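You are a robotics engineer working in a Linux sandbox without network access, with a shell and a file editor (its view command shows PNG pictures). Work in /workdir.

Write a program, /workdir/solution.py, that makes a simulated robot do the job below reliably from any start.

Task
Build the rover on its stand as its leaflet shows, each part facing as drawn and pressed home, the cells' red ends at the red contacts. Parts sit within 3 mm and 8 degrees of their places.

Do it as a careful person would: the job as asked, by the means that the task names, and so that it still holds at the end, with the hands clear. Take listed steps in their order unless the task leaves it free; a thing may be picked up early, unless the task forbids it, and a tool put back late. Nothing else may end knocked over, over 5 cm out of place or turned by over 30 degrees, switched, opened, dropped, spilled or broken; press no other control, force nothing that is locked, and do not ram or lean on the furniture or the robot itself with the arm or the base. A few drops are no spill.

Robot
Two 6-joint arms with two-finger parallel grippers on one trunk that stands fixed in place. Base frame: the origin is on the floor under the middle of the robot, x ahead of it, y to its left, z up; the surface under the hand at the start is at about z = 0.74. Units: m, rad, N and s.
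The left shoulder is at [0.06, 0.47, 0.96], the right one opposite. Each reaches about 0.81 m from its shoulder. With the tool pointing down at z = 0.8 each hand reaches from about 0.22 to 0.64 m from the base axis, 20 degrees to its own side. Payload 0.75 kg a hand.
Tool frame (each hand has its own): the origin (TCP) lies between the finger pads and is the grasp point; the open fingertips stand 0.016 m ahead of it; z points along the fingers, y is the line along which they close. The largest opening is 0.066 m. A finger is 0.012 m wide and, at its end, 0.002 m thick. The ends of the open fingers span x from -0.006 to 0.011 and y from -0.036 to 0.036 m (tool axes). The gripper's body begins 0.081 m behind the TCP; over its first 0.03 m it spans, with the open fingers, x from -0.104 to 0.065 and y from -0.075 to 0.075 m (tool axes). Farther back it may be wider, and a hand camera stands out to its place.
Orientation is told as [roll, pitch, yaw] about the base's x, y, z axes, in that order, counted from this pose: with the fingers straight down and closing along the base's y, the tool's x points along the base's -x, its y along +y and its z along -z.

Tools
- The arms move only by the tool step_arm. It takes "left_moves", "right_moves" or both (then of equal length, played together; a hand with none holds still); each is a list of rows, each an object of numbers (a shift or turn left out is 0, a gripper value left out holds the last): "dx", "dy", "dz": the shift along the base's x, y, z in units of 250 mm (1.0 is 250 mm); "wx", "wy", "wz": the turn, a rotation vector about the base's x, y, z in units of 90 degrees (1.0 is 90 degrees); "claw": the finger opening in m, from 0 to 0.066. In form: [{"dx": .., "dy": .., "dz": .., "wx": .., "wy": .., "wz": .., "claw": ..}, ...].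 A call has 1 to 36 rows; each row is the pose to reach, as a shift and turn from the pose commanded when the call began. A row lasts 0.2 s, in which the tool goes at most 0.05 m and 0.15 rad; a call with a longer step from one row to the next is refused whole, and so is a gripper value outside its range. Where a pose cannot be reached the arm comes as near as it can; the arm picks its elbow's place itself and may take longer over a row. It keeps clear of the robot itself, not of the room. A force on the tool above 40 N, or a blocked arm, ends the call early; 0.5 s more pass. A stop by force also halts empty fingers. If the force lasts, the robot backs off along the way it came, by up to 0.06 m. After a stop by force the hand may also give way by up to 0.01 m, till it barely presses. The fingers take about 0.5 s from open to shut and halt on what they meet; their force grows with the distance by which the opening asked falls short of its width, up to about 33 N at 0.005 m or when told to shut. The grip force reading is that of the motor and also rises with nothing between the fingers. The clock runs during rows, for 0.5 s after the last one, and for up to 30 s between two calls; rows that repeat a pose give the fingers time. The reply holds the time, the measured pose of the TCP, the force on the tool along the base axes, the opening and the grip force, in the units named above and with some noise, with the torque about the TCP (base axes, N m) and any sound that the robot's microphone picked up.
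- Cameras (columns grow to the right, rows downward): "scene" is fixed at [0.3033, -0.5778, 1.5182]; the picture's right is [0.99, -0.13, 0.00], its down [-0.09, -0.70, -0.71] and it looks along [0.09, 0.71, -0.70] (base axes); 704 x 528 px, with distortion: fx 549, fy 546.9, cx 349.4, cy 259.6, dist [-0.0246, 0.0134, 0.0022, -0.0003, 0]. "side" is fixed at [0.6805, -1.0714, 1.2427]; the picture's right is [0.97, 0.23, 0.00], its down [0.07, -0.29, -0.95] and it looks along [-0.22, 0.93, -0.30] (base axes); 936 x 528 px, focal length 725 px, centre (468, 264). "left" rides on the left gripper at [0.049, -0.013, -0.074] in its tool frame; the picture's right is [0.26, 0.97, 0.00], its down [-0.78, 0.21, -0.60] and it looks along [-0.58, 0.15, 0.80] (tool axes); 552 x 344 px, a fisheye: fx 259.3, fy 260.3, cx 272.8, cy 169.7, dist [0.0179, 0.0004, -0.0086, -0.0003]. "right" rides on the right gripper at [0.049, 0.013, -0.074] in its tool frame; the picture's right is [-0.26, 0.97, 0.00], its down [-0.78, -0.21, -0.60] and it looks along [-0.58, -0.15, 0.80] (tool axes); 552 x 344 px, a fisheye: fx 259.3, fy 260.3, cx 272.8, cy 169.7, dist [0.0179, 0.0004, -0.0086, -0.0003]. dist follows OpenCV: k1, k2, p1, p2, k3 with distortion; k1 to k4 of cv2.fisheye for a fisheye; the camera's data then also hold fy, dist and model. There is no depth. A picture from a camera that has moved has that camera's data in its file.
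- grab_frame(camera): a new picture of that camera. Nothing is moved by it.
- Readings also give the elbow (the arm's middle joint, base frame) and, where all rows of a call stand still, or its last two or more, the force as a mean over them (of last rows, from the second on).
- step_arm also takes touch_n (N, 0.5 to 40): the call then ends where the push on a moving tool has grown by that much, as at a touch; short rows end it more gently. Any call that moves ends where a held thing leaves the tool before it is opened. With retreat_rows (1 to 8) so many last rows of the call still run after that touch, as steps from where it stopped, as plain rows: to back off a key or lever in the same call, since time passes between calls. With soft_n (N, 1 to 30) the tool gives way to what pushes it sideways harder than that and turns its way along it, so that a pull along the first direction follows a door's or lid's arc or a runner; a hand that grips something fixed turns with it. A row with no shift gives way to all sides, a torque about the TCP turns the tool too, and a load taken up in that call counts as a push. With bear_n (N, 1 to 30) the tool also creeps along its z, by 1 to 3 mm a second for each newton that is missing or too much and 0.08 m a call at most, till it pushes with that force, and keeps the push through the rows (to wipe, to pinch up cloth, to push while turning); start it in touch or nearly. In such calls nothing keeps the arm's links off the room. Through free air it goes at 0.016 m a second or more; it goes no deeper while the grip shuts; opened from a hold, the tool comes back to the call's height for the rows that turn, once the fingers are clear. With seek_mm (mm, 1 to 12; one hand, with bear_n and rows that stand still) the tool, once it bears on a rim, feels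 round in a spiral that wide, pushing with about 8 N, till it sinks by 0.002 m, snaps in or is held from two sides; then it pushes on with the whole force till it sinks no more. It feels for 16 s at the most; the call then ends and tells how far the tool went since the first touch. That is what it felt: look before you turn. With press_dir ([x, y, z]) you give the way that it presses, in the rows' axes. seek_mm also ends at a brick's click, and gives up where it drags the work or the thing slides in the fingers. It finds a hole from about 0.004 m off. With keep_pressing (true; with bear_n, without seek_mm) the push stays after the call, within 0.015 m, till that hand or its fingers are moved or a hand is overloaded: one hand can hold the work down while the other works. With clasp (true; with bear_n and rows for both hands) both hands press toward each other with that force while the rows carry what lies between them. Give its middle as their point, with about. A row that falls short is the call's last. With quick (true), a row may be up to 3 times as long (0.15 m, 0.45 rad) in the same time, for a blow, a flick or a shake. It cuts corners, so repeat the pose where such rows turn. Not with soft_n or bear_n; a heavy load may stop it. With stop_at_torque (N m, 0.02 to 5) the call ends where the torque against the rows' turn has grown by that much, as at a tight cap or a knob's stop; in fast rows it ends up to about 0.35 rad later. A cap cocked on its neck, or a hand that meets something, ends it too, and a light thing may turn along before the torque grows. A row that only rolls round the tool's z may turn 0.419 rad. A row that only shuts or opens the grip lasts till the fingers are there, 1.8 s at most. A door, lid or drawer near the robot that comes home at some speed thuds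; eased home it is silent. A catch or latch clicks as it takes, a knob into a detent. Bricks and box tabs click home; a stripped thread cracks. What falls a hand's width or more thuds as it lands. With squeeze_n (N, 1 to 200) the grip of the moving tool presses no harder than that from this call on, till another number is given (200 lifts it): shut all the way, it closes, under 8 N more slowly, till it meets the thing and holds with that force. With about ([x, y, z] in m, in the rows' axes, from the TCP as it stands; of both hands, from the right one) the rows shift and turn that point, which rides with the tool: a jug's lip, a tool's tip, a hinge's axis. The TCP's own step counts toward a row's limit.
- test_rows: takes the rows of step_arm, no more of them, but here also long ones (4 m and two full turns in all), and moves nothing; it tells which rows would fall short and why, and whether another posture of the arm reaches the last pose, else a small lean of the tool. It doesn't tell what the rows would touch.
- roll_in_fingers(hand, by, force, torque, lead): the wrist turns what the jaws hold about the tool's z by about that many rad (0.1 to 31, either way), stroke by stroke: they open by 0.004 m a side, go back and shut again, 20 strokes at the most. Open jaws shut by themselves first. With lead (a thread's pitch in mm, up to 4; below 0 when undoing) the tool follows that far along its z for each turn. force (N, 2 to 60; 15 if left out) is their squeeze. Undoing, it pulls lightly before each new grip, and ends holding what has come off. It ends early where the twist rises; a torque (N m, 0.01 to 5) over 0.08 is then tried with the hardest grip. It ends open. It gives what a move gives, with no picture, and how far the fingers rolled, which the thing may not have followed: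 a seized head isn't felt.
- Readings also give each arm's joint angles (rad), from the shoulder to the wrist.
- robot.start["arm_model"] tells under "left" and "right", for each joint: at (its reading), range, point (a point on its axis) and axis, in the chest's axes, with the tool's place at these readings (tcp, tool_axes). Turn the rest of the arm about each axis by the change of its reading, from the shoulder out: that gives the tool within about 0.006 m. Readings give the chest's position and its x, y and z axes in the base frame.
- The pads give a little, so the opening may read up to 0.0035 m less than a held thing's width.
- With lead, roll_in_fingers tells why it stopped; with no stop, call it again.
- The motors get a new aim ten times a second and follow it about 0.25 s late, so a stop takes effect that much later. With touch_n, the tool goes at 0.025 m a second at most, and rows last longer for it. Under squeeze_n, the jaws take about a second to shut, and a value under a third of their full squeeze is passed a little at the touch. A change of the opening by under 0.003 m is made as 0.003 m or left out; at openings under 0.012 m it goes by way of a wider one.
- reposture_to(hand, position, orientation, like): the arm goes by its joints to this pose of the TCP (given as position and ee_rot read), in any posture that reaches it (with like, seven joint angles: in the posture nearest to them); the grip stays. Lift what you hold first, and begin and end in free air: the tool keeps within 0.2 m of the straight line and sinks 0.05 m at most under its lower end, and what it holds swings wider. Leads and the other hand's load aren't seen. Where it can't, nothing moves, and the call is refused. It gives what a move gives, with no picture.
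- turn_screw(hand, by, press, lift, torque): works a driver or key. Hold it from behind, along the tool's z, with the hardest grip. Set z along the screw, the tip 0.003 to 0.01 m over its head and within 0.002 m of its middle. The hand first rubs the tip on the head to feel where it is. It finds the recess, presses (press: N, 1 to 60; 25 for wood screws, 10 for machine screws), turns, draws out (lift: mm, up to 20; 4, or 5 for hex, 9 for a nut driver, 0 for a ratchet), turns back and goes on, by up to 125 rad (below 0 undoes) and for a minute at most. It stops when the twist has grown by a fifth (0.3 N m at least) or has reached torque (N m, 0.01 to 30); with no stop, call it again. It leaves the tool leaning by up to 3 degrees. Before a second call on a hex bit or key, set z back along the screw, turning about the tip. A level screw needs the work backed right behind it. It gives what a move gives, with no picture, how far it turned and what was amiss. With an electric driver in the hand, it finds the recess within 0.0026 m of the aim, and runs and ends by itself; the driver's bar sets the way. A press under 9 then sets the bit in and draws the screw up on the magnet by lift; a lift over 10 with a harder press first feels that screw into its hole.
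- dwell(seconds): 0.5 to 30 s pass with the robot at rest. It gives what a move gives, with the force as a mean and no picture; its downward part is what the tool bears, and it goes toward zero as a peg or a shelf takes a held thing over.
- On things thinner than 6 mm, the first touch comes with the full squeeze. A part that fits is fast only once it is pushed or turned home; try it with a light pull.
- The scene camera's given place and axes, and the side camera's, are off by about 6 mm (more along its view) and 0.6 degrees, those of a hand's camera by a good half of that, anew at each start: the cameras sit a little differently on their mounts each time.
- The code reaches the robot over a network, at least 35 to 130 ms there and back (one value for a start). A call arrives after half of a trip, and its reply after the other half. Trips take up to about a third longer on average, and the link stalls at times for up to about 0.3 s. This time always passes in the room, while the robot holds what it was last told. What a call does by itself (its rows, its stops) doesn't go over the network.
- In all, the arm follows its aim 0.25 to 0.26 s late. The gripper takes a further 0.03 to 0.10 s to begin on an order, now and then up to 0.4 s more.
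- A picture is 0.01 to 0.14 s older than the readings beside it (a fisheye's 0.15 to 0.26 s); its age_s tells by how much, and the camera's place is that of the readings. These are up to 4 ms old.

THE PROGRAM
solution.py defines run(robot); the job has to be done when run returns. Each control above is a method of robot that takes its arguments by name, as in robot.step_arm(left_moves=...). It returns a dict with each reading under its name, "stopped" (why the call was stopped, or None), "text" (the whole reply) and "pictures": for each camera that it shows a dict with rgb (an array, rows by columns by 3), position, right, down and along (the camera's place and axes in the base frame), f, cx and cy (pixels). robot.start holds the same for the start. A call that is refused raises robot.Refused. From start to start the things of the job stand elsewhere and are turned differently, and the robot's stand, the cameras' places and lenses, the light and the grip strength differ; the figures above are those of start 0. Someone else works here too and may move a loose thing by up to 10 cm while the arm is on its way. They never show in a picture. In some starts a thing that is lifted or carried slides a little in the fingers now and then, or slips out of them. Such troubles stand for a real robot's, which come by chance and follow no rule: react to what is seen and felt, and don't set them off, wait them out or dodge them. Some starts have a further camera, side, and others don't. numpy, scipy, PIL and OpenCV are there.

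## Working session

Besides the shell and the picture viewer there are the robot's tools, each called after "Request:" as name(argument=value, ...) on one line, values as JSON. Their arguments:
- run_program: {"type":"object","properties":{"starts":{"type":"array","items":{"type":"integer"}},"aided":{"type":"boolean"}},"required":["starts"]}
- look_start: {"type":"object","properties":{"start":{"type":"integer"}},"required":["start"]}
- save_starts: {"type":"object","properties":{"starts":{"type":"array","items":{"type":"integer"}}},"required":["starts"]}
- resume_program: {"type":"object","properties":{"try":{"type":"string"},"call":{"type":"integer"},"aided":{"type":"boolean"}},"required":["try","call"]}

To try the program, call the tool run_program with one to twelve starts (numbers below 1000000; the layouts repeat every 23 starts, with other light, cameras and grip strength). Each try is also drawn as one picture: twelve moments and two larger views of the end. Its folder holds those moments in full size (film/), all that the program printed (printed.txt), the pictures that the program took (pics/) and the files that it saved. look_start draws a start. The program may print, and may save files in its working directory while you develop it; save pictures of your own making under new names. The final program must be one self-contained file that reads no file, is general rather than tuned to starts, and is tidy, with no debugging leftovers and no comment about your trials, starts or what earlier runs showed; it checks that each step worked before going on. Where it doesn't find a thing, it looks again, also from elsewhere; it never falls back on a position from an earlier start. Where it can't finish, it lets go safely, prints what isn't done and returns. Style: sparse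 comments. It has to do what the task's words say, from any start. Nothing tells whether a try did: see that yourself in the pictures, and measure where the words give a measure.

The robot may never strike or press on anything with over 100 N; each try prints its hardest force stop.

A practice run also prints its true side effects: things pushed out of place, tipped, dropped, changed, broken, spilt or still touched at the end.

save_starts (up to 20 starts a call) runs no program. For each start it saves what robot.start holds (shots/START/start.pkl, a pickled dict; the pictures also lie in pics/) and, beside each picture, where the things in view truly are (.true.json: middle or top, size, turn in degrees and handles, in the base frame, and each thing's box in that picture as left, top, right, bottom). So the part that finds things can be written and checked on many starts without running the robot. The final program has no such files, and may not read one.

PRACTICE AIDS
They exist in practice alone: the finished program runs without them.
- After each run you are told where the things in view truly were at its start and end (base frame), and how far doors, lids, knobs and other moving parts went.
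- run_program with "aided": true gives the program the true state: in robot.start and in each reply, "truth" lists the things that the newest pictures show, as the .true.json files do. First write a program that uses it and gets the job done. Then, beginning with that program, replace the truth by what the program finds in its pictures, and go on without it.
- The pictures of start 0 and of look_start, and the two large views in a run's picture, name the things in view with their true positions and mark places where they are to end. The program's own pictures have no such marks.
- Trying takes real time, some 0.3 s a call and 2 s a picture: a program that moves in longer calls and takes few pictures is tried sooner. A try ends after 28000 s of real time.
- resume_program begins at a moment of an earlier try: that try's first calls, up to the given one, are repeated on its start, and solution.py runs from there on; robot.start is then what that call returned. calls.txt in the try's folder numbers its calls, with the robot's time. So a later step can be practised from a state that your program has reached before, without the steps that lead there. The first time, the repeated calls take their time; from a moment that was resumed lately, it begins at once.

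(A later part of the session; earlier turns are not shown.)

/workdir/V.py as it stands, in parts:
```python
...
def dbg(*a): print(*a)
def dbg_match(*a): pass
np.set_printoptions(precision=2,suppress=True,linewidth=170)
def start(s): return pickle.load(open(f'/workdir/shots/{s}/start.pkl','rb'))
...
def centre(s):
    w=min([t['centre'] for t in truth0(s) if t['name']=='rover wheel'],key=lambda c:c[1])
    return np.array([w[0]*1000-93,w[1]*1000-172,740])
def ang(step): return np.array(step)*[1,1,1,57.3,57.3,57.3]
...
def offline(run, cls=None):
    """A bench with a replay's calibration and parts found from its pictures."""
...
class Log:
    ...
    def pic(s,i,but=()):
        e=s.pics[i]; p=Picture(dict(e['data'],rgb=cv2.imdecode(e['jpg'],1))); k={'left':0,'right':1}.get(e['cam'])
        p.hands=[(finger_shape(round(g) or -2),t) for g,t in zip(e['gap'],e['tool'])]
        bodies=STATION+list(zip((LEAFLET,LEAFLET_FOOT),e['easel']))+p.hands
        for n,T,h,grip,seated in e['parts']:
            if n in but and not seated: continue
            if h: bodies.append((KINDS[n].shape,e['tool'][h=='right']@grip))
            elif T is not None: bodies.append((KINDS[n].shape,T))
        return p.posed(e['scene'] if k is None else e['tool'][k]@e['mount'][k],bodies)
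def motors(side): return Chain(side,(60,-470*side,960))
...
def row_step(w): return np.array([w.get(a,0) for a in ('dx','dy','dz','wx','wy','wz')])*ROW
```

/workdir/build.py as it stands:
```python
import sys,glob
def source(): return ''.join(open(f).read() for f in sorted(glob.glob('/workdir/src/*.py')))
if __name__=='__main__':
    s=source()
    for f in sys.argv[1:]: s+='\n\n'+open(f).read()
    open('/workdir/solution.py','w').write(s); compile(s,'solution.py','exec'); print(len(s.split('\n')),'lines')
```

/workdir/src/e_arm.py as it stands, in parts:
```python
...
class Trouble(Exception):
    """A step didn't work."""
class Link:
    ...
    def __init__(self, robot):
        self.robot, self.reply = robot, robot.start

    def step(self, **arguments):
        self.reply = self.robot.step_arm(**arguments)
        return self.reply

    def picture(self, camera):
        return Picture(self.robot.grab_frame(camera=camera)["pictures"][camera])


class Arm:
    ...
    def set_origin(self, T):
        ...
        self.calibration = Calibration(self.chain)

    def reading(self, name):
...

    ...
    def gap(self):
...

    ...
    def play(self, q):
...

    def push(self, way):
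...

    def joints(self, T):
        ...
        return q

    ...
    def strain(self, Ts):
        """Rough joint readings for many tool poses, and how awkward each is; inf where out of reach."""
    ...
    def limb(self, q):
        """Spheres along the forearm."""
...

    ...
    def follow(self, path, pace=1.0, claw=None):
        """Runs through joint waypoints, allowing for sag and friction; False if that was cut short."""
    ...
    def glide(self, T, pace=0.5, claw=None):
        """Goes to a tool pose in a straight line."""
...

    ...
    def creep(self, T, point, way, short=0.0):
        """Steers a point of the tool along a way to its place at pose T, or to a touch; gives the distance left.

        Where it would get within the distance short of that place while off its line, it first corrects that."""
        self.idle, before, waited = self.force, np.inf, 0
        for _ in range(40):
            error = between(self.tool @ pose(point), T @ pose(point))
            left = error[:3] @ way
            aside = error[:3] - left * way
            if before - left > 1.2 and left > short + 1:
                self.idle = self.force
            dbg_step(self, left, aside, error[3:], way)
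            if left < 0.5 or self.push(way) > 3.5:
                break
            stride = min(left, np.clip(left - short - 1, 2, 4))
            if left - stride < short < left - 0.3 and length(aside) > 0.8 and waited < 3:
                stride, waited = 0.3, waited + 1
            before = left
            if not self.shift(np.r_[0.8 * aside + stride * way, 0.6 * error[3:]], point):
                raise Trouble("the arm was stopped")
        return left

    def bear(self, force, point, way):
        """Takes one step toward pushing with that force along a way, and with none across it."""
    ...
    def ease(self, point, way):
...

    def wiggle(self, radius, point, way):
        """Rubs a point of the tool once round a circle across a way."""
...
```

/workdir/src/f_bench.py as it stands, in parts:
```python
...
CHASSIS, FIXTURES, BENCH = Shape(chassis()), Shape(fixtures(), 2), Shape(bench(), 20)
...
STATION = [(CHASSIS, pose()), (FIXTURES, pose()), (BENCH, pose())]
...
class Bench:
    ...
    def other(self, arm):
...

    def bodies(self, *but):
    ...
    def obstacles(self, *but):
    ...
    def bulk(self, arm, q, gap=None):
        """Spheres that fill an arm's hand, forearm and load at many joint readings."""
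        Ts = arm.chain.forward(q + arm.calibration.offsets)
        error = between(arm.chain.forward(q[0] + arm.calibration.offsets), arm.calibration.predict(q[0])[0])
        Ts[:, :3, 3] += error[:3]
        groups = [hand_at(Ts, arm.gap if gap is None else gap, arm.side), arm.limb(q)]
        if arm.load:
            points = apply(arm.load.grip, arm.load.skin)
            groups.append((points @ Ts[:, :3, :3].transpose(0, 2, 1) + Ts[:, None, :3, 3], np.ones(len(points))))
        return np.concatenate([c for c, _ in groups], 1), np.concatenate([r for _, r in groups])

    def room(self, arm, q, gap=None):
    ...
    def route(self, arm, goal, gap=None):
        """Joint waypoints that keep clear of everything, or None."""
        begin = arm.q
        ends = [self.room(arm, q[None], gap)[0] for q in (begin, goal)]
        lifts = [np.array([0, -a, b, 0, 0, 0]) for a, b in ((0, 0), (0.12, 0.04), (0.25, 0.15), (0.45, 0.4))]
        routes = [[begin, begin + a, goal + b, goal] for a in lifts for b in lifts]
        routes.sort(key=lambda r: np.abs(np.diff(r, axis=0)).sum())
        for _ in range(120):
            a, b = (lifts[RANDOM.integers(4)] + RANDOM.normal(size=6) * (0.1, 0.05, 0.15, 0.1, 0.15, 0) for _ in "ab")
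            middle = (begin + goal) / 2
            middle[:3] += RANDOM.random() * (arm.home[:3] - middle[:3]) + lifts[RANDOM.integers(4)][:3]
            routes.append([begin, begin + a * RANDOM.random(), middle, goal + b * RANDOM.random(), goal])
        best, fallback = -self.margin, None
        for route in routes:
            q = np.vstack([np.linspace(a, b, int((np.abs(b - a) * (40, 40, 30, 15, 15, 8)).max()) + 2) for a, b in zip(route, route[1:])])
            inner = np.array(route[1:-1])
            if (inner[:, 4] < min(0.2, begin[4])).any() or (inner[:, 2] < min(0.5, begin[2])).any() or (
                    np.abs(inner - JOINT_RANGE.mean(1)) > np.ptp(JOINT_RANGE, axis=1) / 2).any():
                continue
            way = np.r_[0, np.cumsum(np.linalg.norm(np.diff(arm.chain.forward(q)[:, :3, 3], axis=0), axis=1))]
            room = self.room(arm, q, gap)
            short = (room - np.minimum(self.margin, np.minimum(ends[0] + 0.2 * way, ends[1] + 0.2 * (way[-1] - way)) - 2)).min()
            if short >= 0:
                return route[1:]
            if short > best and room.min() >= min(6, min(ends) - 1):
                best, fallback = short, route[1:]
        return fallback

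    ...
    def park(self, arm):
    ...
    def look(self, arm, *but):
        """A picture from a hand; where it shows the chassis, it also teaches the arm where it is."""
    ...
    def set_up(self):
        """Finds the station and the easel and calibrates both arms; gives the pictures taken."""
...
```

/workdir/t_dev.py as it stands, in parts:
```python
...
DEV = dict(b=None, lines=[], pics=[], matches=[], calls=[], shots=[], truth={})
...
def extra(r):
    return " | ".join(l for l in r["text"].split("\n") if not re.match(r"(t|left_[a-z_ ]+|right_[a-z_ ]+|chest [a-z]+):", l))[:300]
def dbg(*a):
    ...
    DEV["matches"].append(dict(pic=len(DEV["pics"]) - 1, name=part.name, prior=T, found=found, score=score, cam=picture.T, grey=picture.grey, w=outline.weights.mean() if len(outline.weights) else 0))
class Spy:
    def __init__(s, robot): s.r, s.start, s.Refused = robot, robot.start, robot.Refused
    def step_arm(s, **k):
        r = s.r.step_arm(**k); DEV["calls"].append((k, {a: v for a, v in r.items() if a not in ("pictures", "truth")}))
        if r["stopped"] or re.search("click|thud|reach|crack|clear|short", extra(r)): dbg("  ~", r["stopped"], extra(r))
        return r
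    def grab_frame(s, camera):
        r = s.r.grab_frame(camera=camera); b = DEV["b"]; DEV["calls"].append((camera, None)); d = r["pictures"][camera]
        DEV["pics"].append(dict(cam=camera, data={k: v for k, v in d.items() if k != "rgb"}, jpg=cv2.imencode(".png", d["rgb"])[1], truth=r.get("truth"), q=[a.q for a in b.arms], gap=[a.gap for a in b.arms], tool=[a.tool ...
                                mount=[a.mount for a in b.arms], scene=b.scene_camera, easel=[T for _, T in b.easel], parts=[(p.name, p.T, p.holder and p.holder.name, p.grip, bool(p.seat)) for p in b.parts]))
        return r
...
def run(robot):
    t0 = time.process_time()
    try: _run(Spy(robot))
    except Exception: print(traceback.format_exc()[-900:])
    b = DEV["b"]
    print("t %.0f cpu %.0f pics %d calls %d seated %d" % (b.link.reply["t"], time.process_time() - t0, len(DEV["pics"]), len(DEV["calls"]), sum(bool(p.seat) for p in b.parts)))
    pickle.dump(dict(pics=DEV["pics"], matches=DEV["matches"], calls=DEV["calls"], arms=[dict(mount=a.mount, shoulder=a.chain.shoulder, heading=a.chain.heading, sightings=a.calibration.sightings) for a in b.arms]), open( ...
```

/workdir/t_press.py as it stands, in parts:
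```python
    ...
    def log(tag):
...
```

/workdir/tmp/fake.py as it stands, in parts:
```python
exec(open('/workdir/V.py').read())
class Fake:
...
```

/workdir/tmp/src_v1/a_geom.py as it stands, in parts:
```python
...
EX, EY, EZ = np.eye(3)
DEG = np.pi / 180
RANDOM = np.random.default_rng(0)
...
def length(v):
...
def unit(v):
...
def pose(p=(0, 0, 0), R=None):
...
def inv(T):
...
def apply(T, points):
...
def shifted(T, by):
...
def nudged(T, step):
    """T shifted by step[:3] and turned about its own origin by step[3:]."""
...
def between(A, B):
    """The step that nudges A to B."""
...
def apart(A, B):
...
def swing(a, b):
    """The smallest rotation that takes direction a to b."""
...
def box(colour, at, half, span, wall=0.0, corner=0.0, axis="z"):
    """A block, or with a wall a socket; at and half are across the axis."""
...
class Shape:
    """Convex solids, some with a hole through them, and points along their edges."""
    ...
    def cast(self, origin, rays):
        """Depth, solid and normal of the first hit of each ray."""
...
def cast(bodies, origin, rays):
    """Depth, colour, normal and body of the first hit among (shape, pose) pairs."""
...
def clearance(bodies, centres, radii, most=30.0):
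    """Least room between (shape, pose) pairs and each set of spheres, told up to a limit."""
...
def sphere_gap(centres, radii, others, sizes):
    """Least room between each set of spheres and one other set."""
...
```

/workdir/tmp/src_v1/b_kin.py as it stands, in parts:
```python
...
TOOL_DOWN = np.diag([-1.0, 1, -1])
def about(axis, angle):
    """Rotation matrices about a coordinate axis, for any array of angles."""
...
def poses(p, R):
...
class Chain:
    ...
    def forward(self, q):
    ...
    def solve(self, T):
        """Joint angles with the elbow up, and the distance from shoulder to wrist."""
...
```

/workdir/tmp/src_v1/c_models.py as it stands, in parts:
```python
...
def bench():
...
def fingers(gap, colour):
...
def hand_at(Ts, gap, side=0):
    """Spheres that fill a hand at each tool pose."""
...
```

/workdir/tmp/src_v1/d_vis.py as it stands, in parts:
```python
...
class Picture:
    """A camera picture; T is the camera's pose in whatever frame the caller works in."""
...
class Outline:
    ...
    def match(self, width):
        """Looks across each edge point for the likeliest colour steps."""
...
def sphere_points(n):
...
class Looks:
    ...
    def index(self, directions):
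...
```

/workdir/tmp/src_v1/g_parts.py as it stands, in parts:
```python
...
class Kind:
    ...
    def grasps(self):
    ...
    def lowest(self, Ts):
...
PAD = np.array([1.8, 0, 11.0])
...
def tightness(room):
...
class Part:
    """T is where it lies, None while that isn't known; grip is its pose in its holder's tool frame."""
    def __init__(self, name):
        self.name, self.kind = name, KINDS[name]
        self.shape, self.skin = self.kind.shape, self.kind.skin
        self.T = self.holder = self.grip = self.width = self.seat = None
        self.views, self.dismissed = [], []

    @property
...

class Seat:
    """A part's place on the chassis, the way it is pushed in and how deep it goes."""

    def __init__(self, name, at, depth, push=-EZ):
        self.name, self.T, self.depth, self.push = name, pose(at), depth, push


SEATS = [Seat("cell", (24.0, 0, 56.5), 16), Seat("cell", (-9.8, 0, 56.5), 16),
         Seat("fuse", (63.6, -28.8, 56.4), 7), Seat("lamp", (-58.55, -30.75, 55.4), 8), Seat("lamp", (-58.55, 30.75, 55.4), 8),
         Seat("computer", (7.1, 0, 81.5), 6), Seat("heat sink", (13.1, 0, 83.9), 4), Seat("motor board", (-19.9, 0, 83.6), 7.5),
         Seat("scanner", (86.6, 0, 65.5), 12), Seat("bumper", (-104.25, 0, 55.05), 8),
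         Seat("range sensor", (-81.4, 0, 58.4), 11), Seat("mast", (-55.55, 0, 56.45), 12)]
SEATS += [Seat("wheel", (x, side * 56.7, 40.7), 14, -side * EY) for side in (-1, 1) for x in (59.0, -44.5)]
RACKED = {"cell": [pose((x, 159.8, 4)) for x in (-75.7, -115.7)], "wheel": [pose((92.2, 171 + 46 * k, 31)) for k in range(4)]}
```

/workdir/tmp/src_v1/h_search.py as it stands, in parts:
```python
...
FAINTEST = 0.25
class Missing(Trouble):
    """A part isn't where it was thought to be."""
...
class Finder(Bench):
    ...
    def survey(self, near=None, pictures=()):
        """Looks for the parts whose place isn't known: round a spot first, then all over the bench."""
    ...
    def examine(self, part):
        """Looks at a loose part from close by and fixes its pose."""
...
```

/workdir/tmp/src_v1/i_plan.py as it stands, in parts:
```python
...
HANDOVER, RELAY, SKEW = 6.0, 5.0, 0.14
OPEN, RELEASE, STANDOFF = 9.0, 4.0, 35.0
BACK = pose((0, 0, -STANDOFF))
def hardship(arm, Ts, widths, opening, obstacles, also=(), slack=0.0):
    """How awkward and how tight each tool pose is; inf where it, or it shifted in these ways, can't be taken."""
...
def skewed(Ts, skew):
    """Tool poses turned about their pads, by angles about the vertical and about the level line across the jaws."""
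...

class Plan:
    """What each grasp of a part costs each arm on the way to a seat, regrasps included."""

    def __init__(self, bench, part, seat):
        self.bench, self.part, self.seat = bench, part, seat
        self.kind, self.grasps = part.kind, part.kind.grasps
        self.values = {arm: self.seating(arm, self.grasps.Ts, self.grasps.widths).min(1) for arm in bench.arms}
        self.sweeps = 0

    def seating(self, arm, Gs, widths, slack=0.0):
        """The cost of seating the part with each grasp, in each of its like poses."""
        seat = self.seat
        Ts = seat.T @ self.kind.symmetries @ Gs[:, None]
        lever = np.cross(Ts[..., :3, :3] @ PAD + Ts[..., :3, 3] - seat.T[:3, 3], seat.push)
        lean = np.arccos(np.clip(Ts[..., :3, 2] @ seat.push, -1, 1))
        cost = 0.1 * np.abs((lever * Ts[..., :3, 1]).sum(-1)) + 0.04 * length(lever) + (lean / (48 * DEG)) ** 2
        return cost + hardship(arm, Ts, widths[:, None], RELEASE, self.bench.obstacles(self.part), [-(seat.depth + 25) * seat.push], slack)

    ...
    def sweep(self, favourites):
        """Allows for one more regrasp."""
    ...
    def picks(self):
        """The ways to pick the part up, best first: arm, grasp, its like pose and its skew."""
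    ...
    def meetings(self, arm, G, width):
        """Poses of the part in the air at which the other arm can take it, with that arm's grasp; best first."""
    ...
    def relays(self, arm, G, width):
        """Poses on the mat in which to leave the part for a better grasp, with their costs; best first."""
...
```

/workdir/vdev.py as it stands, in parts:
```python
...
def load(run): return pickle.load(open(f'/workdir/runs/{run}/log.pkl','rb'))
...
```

```bash
cd /workdir; cat > src/j_build.py <<'EOF'


# ---------------------------------------------------------------- handling parts

class Dropped(Trouble):
    """A part has left the fingers."""


class Handler(Finder):
    """Picks parts up, regrasps them and sets them down."""

    @staticmethod
    def held(part):
        return part.holder.tool @ part.grip

    @staticmethod
    def close_on(arm, part, seen, G, width, skew=(0, 0)):
        """From the standoff: moves the fingers round a part seen at this pose and shuts them; gives the grip."""
        T = skewed(seen @ G, skew)
        if not arm.glide(T @ pose((0, 0, -15)), 0.3) or arm.creep(T, PAD, T[:3, 2], 7) > 2.5:
            raise Trouble(f"the fingers can't get round the {part.name}")
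        error = between(pose(PAD), inv(G) @ inv(seen) @ arm.tool @ pose(PAD)) * (1, 0, 1, 0, 1, 0)
        arm.grip(0)
        dbg("closed", part.name, error[[0, 2]], "gap %.1f of %.1f" % (arm.gap, width), arm.reading("grasp_force"))
        if not max(0.9 * width - 2.5, 0.35) < arm.gap < width + 3:
            raise Trouble(f"the {part.name} isn't between the fingers")
        return inv(G @ nudged(pose(PAD), error) @ pose(-PAD))

    def let_go(self, arm, T):
        """Opens the fingers as far as there is room, leaving their part at pose T, and draws the hand back."""
        part, opening = arm.load, arm.gap + np.array([16, 12, 9, 6.0])
        arm.load = part.holder = None
        roomy = clearance(self.obstacles(part), *hand_at(np.array([arm.tool] * 4), opening, arm.side)) > 1
        part.T = T
        arm.grip(opening[roomy.argmax() if roomy.any() else -1])
        self.withdraw(arm)

    def withdraw(self, arm):
        tool = arm.tool
        ways = [STANDOFF * unit(k * EZ - tool[:3, 2]) for k in (0, 0.4, 1, 3)]
        rooms = [self.room(arm, np.array([arm.joints(shifted(tool, way * k)) for k in (0.25, 0.5, 1)])).min()
                 if np.isfinite(arm.strain(shifted(tool, way)[None])[1][0]) else -np.inf for way in ways]
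        arm.glide(shifted(tool, ways[np.argmax(np.minimum(rooms, 1) - np.arange(4) * 0.3)]), 0.2)

    def fetch(self, part, seat):
        self.examine(part)
        sunk = part.kind.lowest(part.T)
        sunk = sunk * (sunk < 2) * EZ
        part.T = shifted(part.T, -sunk)
        for arm, G, width, skew in itertools.islice(Plan(self, part, seat).picks(), 10):
            self.park(self.other(arm))
            opening = width + OPEN + 0.3 * np.abs(skew).sum()
            route = self.route(arm, arm.joints(skewed(part.T @ G, skew) @ BACK), opening)
            if route:
                break
        else:
            raise Trouble(f"the {part.name} can't be reached")
        if not arm.follow(route, claw=opening):
            raise Trouble("the arm was stopped on its way")
        seen, score = self.match(part, shifted(part.T, sunk), self.look(arm, part), (2, 2, 1), (2, 2, 4))
        if score < FAINTEST:
            raise Missing(f"the {part.name} isn't where it was seen")
        try:
            part.grip = self.close_on(arm, part, seen, G, width, skew)
        except Trouble:
            arm.grip(opening)
            self.withdraw(arm)
            raise
        arm.load, part.holder, part.width, part.likeness = part, arm, width, score
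        arm.glide(shifted(arm.tool, 30 * EZ), 0.2)
        self.check_grip(arm)

    def check_grip(self, arm):
        """Looks at how the part sits in the fingers."""
        part = arm.load
        picture, tool = self.look(arm, part), arm.tool
        seen, score = self.match(part, tool @ part.grip, picture, (2, 0.5, 1.5), (2, 6, 2), tool[:3, :3])
        if score < 0.6 * part.likeness:
            wider = self.match(part, tool @ part.grip, picture, (6, 1, 6), (6, 25, 6), tool[:3, :3])
            seen, score = wider if wider[1] > score + 0.1 else (seen, score)
        dbg("grip", part.name, "%.2f" % score, "gap %.1f" % arm.gap, ang(between(part.grip @ pose(part.shape.middle), inv(tool) @ seen @ pose(part.shape.middle))))
        if arm.gap < 0.6 and (part.width > 3 or score < FAINTEST):
            part.T, self.jolted = tool @ part.grip, True
            arm.load = part.holder = None
            raise Dropped(f"the {part.name} has slipped out")
        if score > 0.1:
            part.grip, part.likeness = inv(tool) @ seen, score

    def carry(self, arm, T):
        """Brings the held part to a pose."""
        self.travel(arm, arm.joints(T @ inv(arm.load.grip)), pace=0.7)
        self.check_grip(arm)

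    def hand_over(self, giver, T, G, width):
        part, taker = giver.load, self.other(giver)
        self.carry(giver, T)
        self.travel(taker, taker.joints(self.held(part) @ G @ BACK), width + OPEN)
        seen, score = self.match(part, self.held(part), self.look(taker, part), 2, 2)
        try:
            if score < FAINTEST:
                raise Trouble(f"the {taker.name} hand can't make out the {part.name}")
            grip = self.close_on(taker, part, seen, G, width)
        except Trouble:
            taker.grip(width + OPEN)
            taker.glide(taker.tool @ BACK, 0.3)
            raise
        giver.grip(part.width + OPEN)
        giver.load, taker.load = None, part
        part.holder, part.grip, part.width, part.likeness = taker, grip, width, score
        giver.glide(giver.tool @ BACK, 0.2)
        giver.glide(giver.tool @ BACK)
        self.park(giver)
        self.check_grip(taker)

    def set_down(self, arm, T):
        part = arm.load
        self.carry(arm, shifted(T, 30 * EZ))
        arm.glide(shifted(T, 8 * EZ) @ inv(part.grip), 0.3)
        arm.creep(shifted(T, -1.5 * EZ) @ inv(part.grip), apply(part.grip, part.shape.middle), -EZ)
        self.let_go(arm, self.held(part))


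# ---------------------------------------------------------------- building

SNAP_FORCE, HOLD_FORCE = 28, 10
FOOTING = (-65.7, 80.3)
RESTS = np.array([(74, 0), (42.6, 7), (42.6, -7), (13.1, 0), (-26.9, 10), (-26.9, -10)])


class Builder(Handler):
    """Sets the parts in and presses them home."""

    def place(self, seat, like, height=0.0):
        return shifted(self.rover @ seat.T @ like, -height * seat.push)

    def touch(self, arm, spots, costs, way, avoid=None):
        """Sets the shut fingertips on the best of these spots; gives the point of the tool that touches."""
        Ts, tips, costs = touches(arm, spots, costs, way, self.obstacles(), avoid)
        for T, tip, cost in zip(Ts[:40:4], tips[::4], costs[::4]):
            route = self.route(arm, arm.joints(shifted(T, -30 * way)), 0)
            if route and arm.follow(route, claw=0):
                self.look(arm)
                dbg("touch", arm.name, apply(T, tip), T[:3, 2], "cost %.1f" % cost)
                if arm.glide(shifted(T, -8 * way), 0.3):
                    arm.creep(shifted(T, 5 * way), tip, way, 5)
                    return tip
        raise Trouble(f"the {arm.name} hand finds no way to press")

    def lift_off(self, arm, point, way):
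        arm.ease(point, way)
        arm.glide(shifted(arm.tool, -30 * way), 0.2)

    def steady(self, worker, seat):
        """Holds the chassis down with the other hand where a push on this seat could tip it; gives what touches."""
        arm, x = self.other(worker), (self.rover @ seat.T)[0, 3]
        if seat.push[2] == 0 or FOOTING[0] + 12 < x < FOOTING[1] - 5 or abs(seat.T[1, 3]) > 20:
            return None
        spots = apply(self.rover, np.c_[RESTS, np.full(len(RESTS), 200)])
        spots[:, 2] -= [cast(self.bodies(), spot + (0, 2, 0), -EZ[None])[0][0] for spot in spots]
        lever = np.maximum(spots[:, 0] - FOOTING[0] if x < 0 else FOOTING[1] - spots[:, 0], 1)
        tools = [shifted(worker.tool, k * seat.push) for k in (0, seat.depth + 25)]
        centres, radii = self.bulk(worker, np.array([worker.joints(T) for T in tools]))
        tip = self.touch(arm, spots, (130 / lever) ** 2, -EZ, (centres.reshape(-1, 3), np.tile(radii, 2)))
        for _ in range(5):
            if arm.push(-EZ) < HOLD_FORCE - 1:
                arm.bear(HOLD_FORCE + 1, tip, -EZ)
        dbg("steady", "%.1f" % arm.push(-EZ), arm.force)
        return tip

    def enter(self, arm, seat, like):
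        """Feels for the socket, each time at its likeliest place, until the part stands in it."""
        part, way, snaps = arm.load, seat.push, self.link.snaps
        offsets = np.array(list(itertools.product(np.arange(-3, 3.1, 0.25), repeat=2))) @ swing(EZ, way)[:, :2].T
        odds = (1 + (length(offsets) / 1.3) ** 2) ** -2

        def error():
            return self.held(part)[:3, 3] - self.place(seat, like)[:3, 3]

        def inside():
            dbg("  feel", error(), "push %.1f" % arm.push(way), arm.force)
            return -error() @ way < seat.inside or self.link.snaps > snaps

        def tool(height):
            return shifted(self.place(seat, like, height), offset) @ inv(part.grip)

        for attempt in range(6):
            offset = offsets[np.argmax(np.exp(-length(offsets[:, None] - offsets) ** 2) @ odds)]
            if not arm.glide(tool(seat.depth + 9), 0.2):
                raise Trouble("the arm was stopped on its way")
            self.check_grip(arm)
            point = part.grip[:3, 3]
            dbg("peck", part.name, attempt, offset)
            arm.creep(tool(0), point, way, seat.depth)
            for radius in (1.4, 2.4, 0):
                for _ in range(3):
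                    if inside():
                        return
                    if arm.push(way) > 4.5:
                        break
                    arm.bear(6, point, way)
                if radius:
                    arm.wiggle(radius, point, way)
            if inside():
                return
            odds *= 1 - 0.9 * np.exp(-(length(np.cross(offsets - error(), way)) / 1.1) ** 2)
            arm.ease(point, way)
            arm.glide(shifted(arm.tool, -7 * way), 0.1)
        raise Trouble(f"the {part.name} doesn't find its socket")

    def press(self, arm, point, way, travel, snaps):
        """Pushes ever harder, then eases off; True if a part has snapped home since that count."""
        begin, full = apply(arm.tool, point), 0
        for _ in range(16):
            moved = apply(arm.tool, point) - begin
            dbg("  press", moved, "push %.1f" % arm.push(way), arm.force, self.link.snaps - snaps)
            full += arm.push(way) > SNAP_FORCE - 2
            if self.link.snaps > snaps or full > 1 or length(np.cross(moved, way)) > 5 or moved @ way > travel + 3 + 0.2 * arm.push(way):
                break
            arm.bear(SNAP_FORCE, point, way)
        arm.ease(point, way)
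        dbg("  eased", apply(arm.tool, point) - begin, "push %.1f" % arm.push(way), arm.force)
        self.jolted = True
        return self.link.snaps > snaps

    def insert(self, arm, seat, like):
        part, helper, tip = arm.load, self.other(arm), None
        self.carry(arm, self.place(seat, like, seat.depth + 25))
        try:
            tip, snaps = self.steady(arm, seat), self.link.snaps
            self.enter(arm, seat, like)
            travel = (self.place(seat, like) - self.held(part))[:3, 3] @ seat.push
            if self.press(arm, part.grip[:3, 3], seat.push, travel, snaps):
                part.seat = seat
            else:
                self.check_grip(arm)
                dbg("unsnapped", part.name, ang(between(self.place(seat, like), self.held(part))))
                if not self.perched(part, seat, self.held(part)):
                    raise Trouble(f"the {part.name} doesn't go in")
            self.let_go(arm, self.place(seat, like) if part.seat else self.held(part))
        except Trouble:
            self.lift_off(arm, PAD, seat.push)
            raise
        finally:
            if tip is not None:
                self.lift_off(helper, tip, -EZ)
        picture = self.look(arm, part)
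        seen, score = self.match(part, part.T, picture, 1.5, 3)
        dbg("after", part.name, bool(part.seat), "%.2f" % score, ang(between(self.place(seat, like), seen)))

    def perched(self, part, seat, T):
        """Whether a part at pose T stands in its socket."""
        error = apply(T, part.shape.middle) - apply(self.place(seat, pose()), part.shape.middle)
        return (part.kind.gap(T, self.place(seat, pose()))[1] < 7 * DEG and length(np.cross(error, seat.push)) < 2.5
                and -3 < -error @ seat.push < seat.inside + 1)

    def press_home(self, part, seat):
        """Presses a part that stands in its socket home with the fingertips."""
        spots = apply(self.place(seat, pose()), seat.tops)
        arm = min(self.arms, key=lambda arm: touches(arm, spots, np.zeros(len(spots)), seat.push, self.obstacles())[2].min(initial=99))
        helper, snaps, rest = self.other(arm), self.link.snaps, None
        self.park(helper)
        tip = self.touch(arm, spots - 2 * seat.push, np.zeros(len(spots)), seat.push)
        try:
            rest = self.steady(arm, seat)
            if self.press(arm, tip, seat.push, seat.inside, snaps):
                part.seat, part.T = seat, self.place(seat, pose())
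        finally:
            self.lift_off(arm, tip, seat.push)
            if rest is not None:
                self.lift_off(helper, rest, -EZ)
        self.look(arm)
        part.pressed += 1
        dbg("pressed home", part.name, bool(part.seat))

    def advance(self, part, seat):
        """Takes the next step that brings a part nearer to its seat."""
        if not part.holder:
            if self.perched(part, seat, part.T):
                if part.pressed < 1:
                    return self.press_home(part, seat)
                self.examine(part)
                shift, turn = part.kind.gap(part.T, self.place(seat, pose()))
                dbg("unheard", part.name, shift, turn / DEG)
                if shift < 2 and turn < 4 * DEG:
                    part.seat = seat
                    return
            part.pressed = 0
            return self.fetch(part, seat)
        arm, G, plan = part.holder, inv(part.grip), Plan(self, part, seat)
        direct = plan.seating(arm, G[None], np.array([part.width]), 1.5)[0]
        ways = [(direct.min(), self.insert, (seat, part.kind.symmetries[direct.argmin()]))]
        if direct.min() > RELAY:
            for _ in range(3):
                ways += [(cost, self.hand_over, rest) for cost, *rest in plan.meetings(arm, G, part.width)[:1]]
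                ways += [(cost, self.set_down, rest) for cost, *rest in plan.relays(arm, G, part.width)[:1]]
                if min(way[0] for way in ways) < np.inf:
                    break
                plan.sweep({arm: plan.grasps.costs for arm in self.arms})
        cost, action, arguments = min(ways, key=lambda way: way[0])
        dbg("next", part.name, arm.name, [(way[1].__name__, round(float(way[0]), 1)) for way in ways])
        if not np.isfinite(cost):
            raise Trouble(f"no way to seat the {part.name}")
        self.park(self.other(arm))
        action(arm, *arguments)

    def fill(self, seat):
        shaken = False
        for _ in range(9):
            spare = [part for part in self.parts if part.name == seat.name and not part.seat]
            part = min(spare, key=lambda part: -1 if part.holder else np.inf if part.T is None else length(part.middle - seat.T[:3, 3]))
            try:
                if shaken and part.holder:
                    self.check_grip(part.holder)
                shaken = False
                if part.T is None:
                    self.survey()
                if part.T is None:
                    break
                self.advance(part, seat)
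            except (Missing, Dropped) as trouble:
                dbg("!!", trouble)
                near, part.T = part.middle, None
                self.survey(near)
            except Trouble as trouble:
                dbg("!!", trouble)
                shaken = True
            if part.seat:
                return
        if part.holder: part.holder.grip(66); part.holder.load = part.holder = None; part.T = None
        dbg("GAVE UP", seat.name)


def run(robot):
    builder = Builder(robot, [Part(seat.name) for seat in SEATS])
    try:
        builder.survey(pictures=builder.set_up())
        for seat in SEATS:
            builder.fill(seat)
        for arm in builder.arms:
            builder.park(arm)
    except Trouble as trouble:
        print("Not finished:", trouble)
EOF
python - <<'EOF'
p='/workdir/src/g_parts.py'; s=open(p).read()
a=s.index('class Seat:'); b=s.index('RACKED =')
s=s[:a]+'''class Seat:
    """A part's place on the chassis: how high above it the part meets the rim and is surely in, and where to press it."""

    def __init__(self, name, at, depth, inside, tops, push=-EZ):
        self.name, self.T, self.depth, self.inside, self.tops, self.push = name, pose(at), depth, inside, tops, push


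SEATS = [Seat("cell", (x, 0, 56.5), 16, 10, [(0, 0, 18)]) for x in (24.0, -9.8)]
SEATS += [Seat("fuse", (63.6, -28.8, 56.4), 7, 4.2, [(0, 0, 20)])]
SEATS += [Seat("lamp", (-58.55, y, 55.4), 8, 4.8, [(0, 0, 24)]) for y in (-30.75, 30.75)]
SEATS += [Seat("computer", (7.1, 0, 81.5), 6, 2.8, [(6, 0, 2.4), (-12, 0, 1.6)]),
          Seat("heat sink", (13.1, 0, 83.9), 4, 1.8, [(0, 0, 16)]),
          Seat("motor board", (-19.9, 0, 83.6), 7.5, 4.3, [(1, 0, 9.1), (-4.5, 5, 18.7), (-4.5, -5, 18.7)]),
          Seat("scanner", (86.6, 0, 65.5), 12, 8, [(-2, 0, 36)]),
          Seat("bumper", (-104.25, 0, 55.05), 8, 4.8, [(0, 0, 20)]),
          Seat("range sensor", (-81.4, 0, 58.4), 11, 7, [(0, 0, 32)]),
          Seat("mast", (-55.55, 0, 56.45), 12, 8, [(0, 0, 102)])]
SEATS += [Seat("wheel", (x, side * 56.7, 40.7), 12, 7, [(0, side * 8, 7)], -side * EY) for side in (-1, 1) for x in (59.0, -44.5)]
'''+s[b:]
s=s.replace("        self.views, self.dismissed = [], []\n","        self.views, self.dismissed, self.likeness, self.pressed = [], [], 0.0, 0\n")
open(p,'w').write(s)

p='/workdir/src/i_plan.py'; s=open(p).read()
s=s.replace('''        seat = self.seat
        Ts = seat.T @ self.kind.symmetries @ Gs[:, None]
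        lever = np.cross(Ts[..., :3, :3] @ PAD + Ts[..., :3, 3] - seat.T[:3, 3], seat.push)''','''        seat, goal = self.seat, self.bench.rover @ self.seat.T
        Ts = goal @ self.kind.symmetries @ Gs[:, None]
        lever = np.cross(Ts[..., :3, :3] @ PAD + Ts[..., :3, 3] - goal[:3, 3], seat.push)''')
s=s.replace('''class Plan:''','''def touches(arm, spots, costs, way, obstacles, avoid=None):
    """Tool poses that press the shut fingertips on one of the spots, the points that touch and the costs; best first."""
    R = np.array([swing(EZ, d) for d in sphere_points(400) if d @ way > 0.4])[:, None] @ about(2, np.arange(12) * np.pi / 6)
    R = np.tile(R.reshape(-1, 3, 3), (len(spots), 1, 1))
    spots, costs = (np.repeat(x, len(R) // len(x), 0) for x in (spots, costs))
    tips = (1.8, 0, 16) + (4.9, 2.1, 0) * np.clip(6 * way @ R, -1, 1)
    Ts = poses(spots - (R @ tips[..., None])[..., 0], R)
    costs = costs + (np.arccos(np.clip(R[..., 2] @ way, -1, 1)) / (45 * DEG)) ** 2
    costs += hardship(arm, poses(Ts[:, :3, 3] - 3 * way, R), 0.0, 0, obstacles, [-30 * way])
    some = np.flatnonzero(np.isfinite(costs))
    if avoid and len(some):
        room = np.minimum(*(sphere_gap(*spheres, *avoid) for spheres in (hand_at(Ts[some], 0.0, arm.side), arm.limb(arm.strain(Ts[some])[0]))))
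        costs[some] += 3 * tightness((room - 15) / 25 + 0.2)
    some = np.argsort(costs)[:np.isfinite(costs).sum()]
    return Ts[some], tips[some], costs[some]


class Plan:''')
open(p,'w').write(s)

p='/workdir/src/e_arm.py'; s=open(p).read()
s=s.replace('''        self.robot, self.reply = robot, robot.start

    def step(self, **arguments):
        self.reply = self.robot.step_arm(**arguments)
        return self.reply

    def picture(self, camera):
        return Picture(self.robot.grab_frame(camera=camera)["pictures"][camera])
''','''        self.robot, self.reply, self.snaps = robot, robot.start, 0

    def listen(self, reply):
        self.snaps += any(line.startswith("heard") and "snap" in line for line in reply.get("text", "").splitlines())
        return reply

    def step(self, **arguments):
        self.reply = self.listen(self.robot.step_arm(**arguments))
        return self.reply

    def picture(self, camera):
        return Picture(self.listen(self.robot.grab_frame(camera=camera))["pictures"][camera])
''')
s=s.replace('''            if not self.shift(np.r_[0.8 * aside + stride * way, 0.6 * error[3:]], point):''','''            if not self.shift(np.r_[(0.8 if left > short - 1.5 else 0.3) * aside + stride * way, 0.6 * error[3:]], point):''')
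open(p,'w').write(s)

p='/workdir/src/f_bench.py'; s=open(p).read()
s=s.replace('''            way = np.r_[0, np.cumsum(np.linalg.norm(np.diff(arm.chain.forward(q)[:, :3, 3], axis=0), axis=1))]
''','''            tips = arm.chain.forward(q + arm.calibration.offsets)[:, :3, 3]
            way = np.r_[0, np.cumsum(length(np.diff(tips, axis=0)))]
''')
s=s.replace('''            if short >= 0:
''','''            if arm.load:
                overhang = np.maximum(-175 - tips[:, 0], tips[:, 1] - 390)
                short = min(short, -0.03 * (overhang.max() - max(overhang[0], overhang[-1], 0) - 5))
            if short >= 0:
''')
open(p,'w').write(s)

p='/workdir/t_dev.py'; s=open(p).read()
s=s.replace('class Spy:','''def dbg_step(arm, left, aside, turn, way):
    b = DEV["b"]
    open("steps.txt", "a").write("%4.0f c%d %s left %.1f aside %s turn %s push %.1f F %s lag %s\\n" % (b.link.reply["t"], len(DEV["calls"]), arm.name, left, aside, turn * 57.3, arm.push(way), arm.force, arm.lag * 1e3))
def dbg_sight(arm, b, T, outline, doubt):
    open("sight.txt", "a").write("%4.0f p%d %s doubt %.1f jolted %d step %s n %.0f w %.2f\\n" % (b.link.reply["t"], len(DEV["pics"]) - 1, arm.name, doubt, b.jolted, ang(between(b.rover, T)), outline.weights.sum(), outline.weights.mean() if len(outline.weights) else 0))
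class Spy:''')
s=s.replace('''r"(t|left_[a-z_ ]+|right_[a-z_ ]+|chest [a-z]+):"''','''r"(t|left_[a-z_ ]+|right_[a-z_ ]+|chest [a-z]+|.* joints allow a turn.*|stops so far):"''')
s=s.replace('"click|thud|reach|crack|clear|short"','"heard|reach|crack|clear|short"')
s=s.replace('''DEV["calls"].append((k, {a: v for a, v in r.items() if a not in ("pictures", "truth")}))''','''DEV["calls"].append((k, {a: v for a, v in r.items() if a not in ("pictures", "truth")})); DEV["shots"].append([a.aim for a in DEV["b"].arms])''')
s=s.replace('''dict(pics=DEV["pics"], matches''','''dict(aims=DEV["shots"], pics=DEV["pics"], matches''')
s=s.replace('''scene=b.scene_camera, easel''','''scene=b.scene_camera, rover=b.rover, easel''')
open(p,'w').write(s)
p='/workdir/V.py'; s=open(p).read()
s=s.replace("def dbg_match(*a): pass","def dbg_match(*a): pass\ndbg_step=dbg_sight=dbg_match")
s=s.replace("        bodies=STATION+list(zip(","        bodies=[(CHASSIS,e.get('rover',pose()))]+STATION[1:]+list(zip(")
open(p,'w').write(s)
EOF
grep -h "heard" -r runs/011_start0/dbg.txt | head -3 | cut -c1-300; python - <<'EOF'
import pickle
D=pickle.load(open('/workdir/runs/011_start0/log.pkl','rb'))
for k,r in D['calls']:
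    if r and 'heard' in r['text']: print(r['text']); break
print(sorted(set(l for k,r in D['calls'] if r for l in r['text'].split('\n') if 'heard' in l)))
print(sorted(r['left_finger_gap'] for k,r in D['calls'] if r)[:20])
L=pickle.load(open('/workdir/runs/013_start13/log.pkl','rb')); import re
print(sorted(set(re.search('left_finger_gap: (.*)',e[-1]).group(1) for e in L)))
EOF
cat tmp/fake.py | head -60
```

```text
 131 c68 p23 bear10 cell [ 1.2 -1.1 -1.1 -0.3 -0.3  0.3] F [-5.1  3.5 10.9] None left joints allow a turn about the tool's z of: [2.094, -3.84] | heard: snap
 176 c98 p31 bear10 cell [ 1.5  0.  -1.4 -0.4 -0.  -0.1] F [-5.1  4.  13. ] None left joints allow a turn about the tool's z of: [5.236, -0.698] | heard: snap
 300 c174 p50 bear25 fuse [ 2.7 -4.6 -3.6 -1.5 -0.9  0.1] F [-13.   10.4  28.1] None left joints allow a turn about the tool's z of: [1.92, -4.189] | heard: snap
t: 131.0
left_position: [0.4887, 0.1282, 0.8149]
left_ee_rot: [0.007, 0.04, -1.604]
left_ft_force: [-5.1, 3.5, 10.9]
left_mean force: [-4.65, 4.01, 8.62]
left_torque: [0.21, 0.11, 0.08]
left_finger_gap: 0.017
left_grasp_force: 32.7
left_joint angles: [0.686, 0.867, 0.0, 1.023, -0.038, 1.272, -0.908]
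left_elbow: [0.2672, 0.3011, 1.1088]
right_position: [0.2978, -0.4817, 1.0167]
right_ee_rot: [0.011, 0.0, -1.552]
right_ft_force: [-0.1, 0.5, 0.4]
right_mean force: [0.6, -0.05, -0.23]
right_torque: [0.01, 0.0, -0.01]
right_finger_gap: 0.066
right_grasp_force: 0.1
right_joint angles: [-0.051, -0.396, 0.0, 2.112, 0.002, 1.415, 1.499]
right_elbow: [-0.0011, -0.4671, 1.2601]
left joints allow a turn about the tool's z of: [2.094, -3.84]
chest position: [-0.0003, 0.0002, 0.9599]
chest axes: [[1.0, 0.0, 0.0003], [0.0, 1.0, -0.0001], [-0.0003, 0.0001, 1.0]]
heard: snap
['heard: snap']
[0.004, 0.004, 0.004, 0.004, 0.004, 0.004, 0.004, 0.004, 0.004, 0.004, 0.004, 0.004, 0.004, 0.004, 0.004, 0.0043, 0.008, 0.008, 0.008, 0.008]
['0.0']
exec(open('/workdir/V.py').read())
class Fake:
    def __init__(s,n):
        s.start=start(n); s.last=dict(s.start); s.n=0
    def step_arm(s,**k):
        r=dict(s.last); r['stopped']=None; r['text']=''
        for h in ('left','right'):
            if h+'_moves' in k:
                rows=k[h+'_moves']; assert len(rows)<=36; T0=pose(np.array(r[h+'_position'])*1000,Rotation.from_euler('xyz',r[h+'_ee_rot']).as_matrix()@TOOL_DOWN); P=T0
                for w in rows:
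                    T=nudged(T0,np.array([w[a] for a in ('dx','dy','dz','wx','wy','wz')])*[250,250,250,np.pi/2,np.pi/2,np.pi/2]); a=apart(P,T); assert a[0]<50 and a[1]<.15,a; P=T
                r[h+'_position']=T[:3,3]/1000; r[h+'_ee_rot']=Rotation.from_matrix(T[:3,:3]@TOOL_DOWN).as_euler('xyz'); print(h,len(rows),T[:3,3].round())
        s.last=r; return r
    def grab_frame(s,camera): return s.start
if __name__=='__main__':
    b=Bench(Fake(int(sys.argv[1])),[]); t=time.time()
    try: b.set_up()
    except Trouble as e: print(e)
    print(time.time()-t)
```

```bash
cd /workdir; cat > tmp/dry.py <<'EOF'
exec(open('/workdir/V.py').read())
np.set_printoptions(precision=1)
QUIET=('  feel','  press','  eased','grip','closed','peck','slid','after','steady')
def dbg(*a):
    if not str(a[0]).startswith(QUIET): print('%4.0f'%B.link.reply['t'],*a)
class Kin:
    """Rows are followed exactly; the world is an oracle."""
    def __init__(s,b): s.b=b; s.cmd={a.name:a.motors.forward(a.aim) for a in b.arms}; s.r=dict(b.link.reply); s.r['t']=0; s.snap=False; s.want=None
    def step_arm(s,**k):
        r=s.r=dict(s.r); r['stopped']=None; r['text']='heard: snap'*s.snap; s.snap=False
        for a in s.b.arms:
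            h=a.name
            if h+'_moves' in k:
                rows=k[h+'_moves']; assert len(rows)<=36; T0=P=s.cmd[h]; r['t']+=.6+.2*len(rows)
                for w in rows:
                    T=nudged(T0,row_step(w)); d=apart(P,T); assert d[0]<50 and d[1]<.15,d; P=T
                s.cmd[h]=T; qa=a.motors.solve(T)[0]; q=a.q; goal=qa+a.sag(qa+a.sag(qa)); pl=.8*a.play(goal); q=np.clip(q,goal-pl,goal+pl); T=a.motors.forward(q)
                r[h+'_position']=T[:3,3]/1000; r[h+'_ee_rot']=Rotation.from_matrix(T[:3,:3]@TOOL_DOWN).as_euler('xyz'); r[h+'_ft_force']=np.zeros(3)
                if 'claw' in rows[-1]: r[h+'_finger_gap']=rows[-1]['claw'] or (s.want or 0)/1000
        return r
class Dry(Builder):
    def look(s,arm,*but): s.jolted=False
    def examine(s,part): pass
    @staticmethod
    def match(part,T,*a): return T,1.0
    def close_on(s,arm,part,seen,G,width,skew=(0,0)):
        s.link.robot.want=width-.8; g=Builder.close_on(arm,part,seen,G,width,skew); s.link.robot.want=None; return g
    def press(s,*a): s.link.robot.snap=True; return Builder.press(s,*a)
def bench_at(run,xy=None):
    b=offline(run,Dry); c=centre(int(run.split('start')[1])) if xy is None else np.r_[xy,740]
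    for a in b.arms:
        if xy is not None: a.set_origin(pose(c)); a.calibration.offsets=RANDOM.normal(size=6)*np.array([1,1.5,2,3,3,3])*DEG*.8
        a.aim=a.q-a.sag(a.q)
    b.walls.append((Shape([box("blind", (PEDESTAL[0] - 300, 0), (300, 620), (600, PEDESTAL[1]))], 100), pose(-c)))
    b.link.robot=Kin(b); b.link.reply=b.link.robot.r; return b
if __name__=='__main__':
    B=bench_at(sys.argv[1],eval(sys.argv[2]) if len(sys.argv)>2 else None); t=time.time()
    for seat in SEATS: B.fill(seat)
    print('cpu',time.time()-t,'t',B.link.reply['t'])
EOF
OMP_NUM_THREADS=1 python tmp/dry.py 010_start0 2>&1 | cut -c1-170 | tail -70
```

```text
   0 pick cell left total 1.3 value 0.0 sweeps 0 (0, 0) 18.0 [ 0. -0. -1.] [ 0.   0.  12.6]
  14 next cell left [('insert', 0.0)]
  32 pick cell left total 1.3 value 0.0 sweeps 0 (0, 0) 18.0 [ 0. -0. -1.] [ 0.   0.  12.6]
  45 next cell left [('insert', 0.0)]
  65 pick fuse right total 10.7 value 7.8 sweeps 1 (0, 0) 20.0 [-1.  0.  0.] [ 3.6 -0.  10. ]
  82 next fuse right [('insert', inf), ('hand_over', 8.5)]
 107 next fuse left [('insert', 0.4)]
 125 pick lamp left total 0.3 value 0.1 sweeps 0 (0, 0) 14.0 [-0.  0. -1.] [ 0.   0.  15.2]
 142 next lamp left [('insert', 0.0)]
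 161 pick lamp right total 1.6 value 1.0 sweeps 0 (0, 0) 14.0 [-0.2 -0.7 -0.7] [ 0. -0. 17.]
 179 next lamp right [('insert', 0.9)]
 204 pick computer left total 1.8 value 1.1 sweeps 0 (0, 0) 9.2 [ 0. -0. -1.] [-27.    0.    6.8]
 225 next computer left [('insert', 1.1)]
 239 pick heat sink left total 1.1 value 0.5 sweeps 0 (0, 0) 20.0 [ 0.5  0.  -0.9] [ 0.  0. 13.]
 254 next heat sink left [('insert', 0.4)]
 268 pick motor board right total 8.1 value 7.4 sweeps 1 (0, 0) 40.0 [-0.7  0.   0.7] [4.5 0.  8.3]
 290 next motor board right [('insert', inf), ('hand_over', 8.4)]
 322 next motor board left [('insert', 0.3)]
 340 pick scanner left total 0.1 value 0.1 sweeps 0 (0, 0) 42.0 [-0.1 -0.2 -1. ] [ 0.  0. 27.]
 357 next scanner left [('insert', 0.2)]
 366 touch right [-26.9 -10.  102.3] [ 0.6  0.4 -0.7] cost 3.8
 392 pick bumper right total 0.9 value 0.5 sweeps 0 (0, 0) 12.0 [-0.  -0.5 -0.9] [ 0.  0. 17.]
 411 next bumper right [('insert', 0.5)]
 423 touch left [ 74.    0.  101.5] [-0.2 -0.3 -0.9] cost 1.5
 446 pick range sensor right total 8.3 value 6.8 sweeps 1 (0, 0) 10.0 [-1.   0.   0.3] [2.3 0.  4.8]
 467 next range sensor right [('insert', inf), ('hand_over', 7.7)]
 501 next range sensor left [('insert', 0.4)]
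 513 touch right [42.6 -7.  98.1] [ 0.2  0.8 -0.5] cost 4.7
 538 pick mast right total 7.0 value 6.6 sweeps 1 (0, 0) 34.0 [-1.   0.  -0.3] [ 5.9  0.  93. ]
 555 next mast right [('insert', inf), ('hand_over', 8.4), ('set_down', 6.2)]
 571 pick mast left total 1.2 value 0.7 sweeps 0 (0, 0) 34.0 [-0.5  0.  -0.9] [-2.  0. 83.]
 591 next mast left [('insert', 0.7)]
 600 !! the right hand finds no way to press
 600 next mast left [('insert', 0.7)]
 603 !! the right hand finds no way to press
 603 next mast left [('insert', 0.7)]
 605 !! the right hand finds no way to press
 605 next mast left [('insert', 0.7)]
 608 !! the right hand finds no way to press
 608 next mast left [('insert', 0.7)]
 611 !! the right hand finds no way to press
 611 next mast left [('insert', 0.7)]
 614 !! the right hand finds no way to press
 615 GAVE UP mast
 615 pick wheel left total 4.0 value 3.7 sweeps 0 (0, 0) 54.0 [ 0. -0. -1.] [0. 5. 0.]
 629 next wheel left [('insert', 3.6)]
 653 pick wheel left total 2.1 value 1.6 sweeps 0 (0, 0) 54.0 [ 0.   0.5 -0.9] [0. 5. 0.]
 670 next wheel left [('insert', 1.7)]
 689 pick wheel left total 0.9 value 0.4 sweeps 0 (0, 0) 54.0 [ 0.  -0.9 -0.5] [0. 0. 0.]
 706 next wheel left [('insert', 0.4)]
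 723 pick wheel left total 0.9 value 0.4 sweeps 0 (0, 0) 54.0 [ 0.  -0.9 -0.5] [0. 0. 0.]
 736 next wheel left [('insert', 0.4)]
cpu 23.449676036834717 t 753.5999999999997
```

```bash
cd /workdir; python - <<'EOF'
p='/workdir/src/j_build.py'; s=open(p).read()
s=s.replace('''        tip = self.touch(arm, spots, (130 / lever) ** 2, -EZ, (centres.reshape(-1, 3), np.tile(radii, 2)))
''','''        try:
            tip = self.touch(arm, spots, (130 / lever) ** 2, -EZ, (centres.reshape(-1, 3), np.tile(radii, 2)))
        except Trouble:
            dbg("no hold")
            if x < FOOTING[0]:
                raise
            return None
''')
open(p,'w').write(s)
EOF
python build.py t_dev.py
cat > tmp/dryall.sh <<'EOF'
cd /workdir
for xy in 462,129 462,79 462,29 462,-21 462,-71 462,-121 412,-171 412,-71 412,29; do for r in 0 4 13 20; do echo "== $xy $r"; OMP_NUM_THREADS=1 python tmp/dry.py 010_start$r $xy 2>&1 | cut -c1-170; done; done > tmp/dryall.txt
EOF
nohup bash tmp/dryall.sh >/dev/null 2>&1 &
```

```text
2387 lines
```

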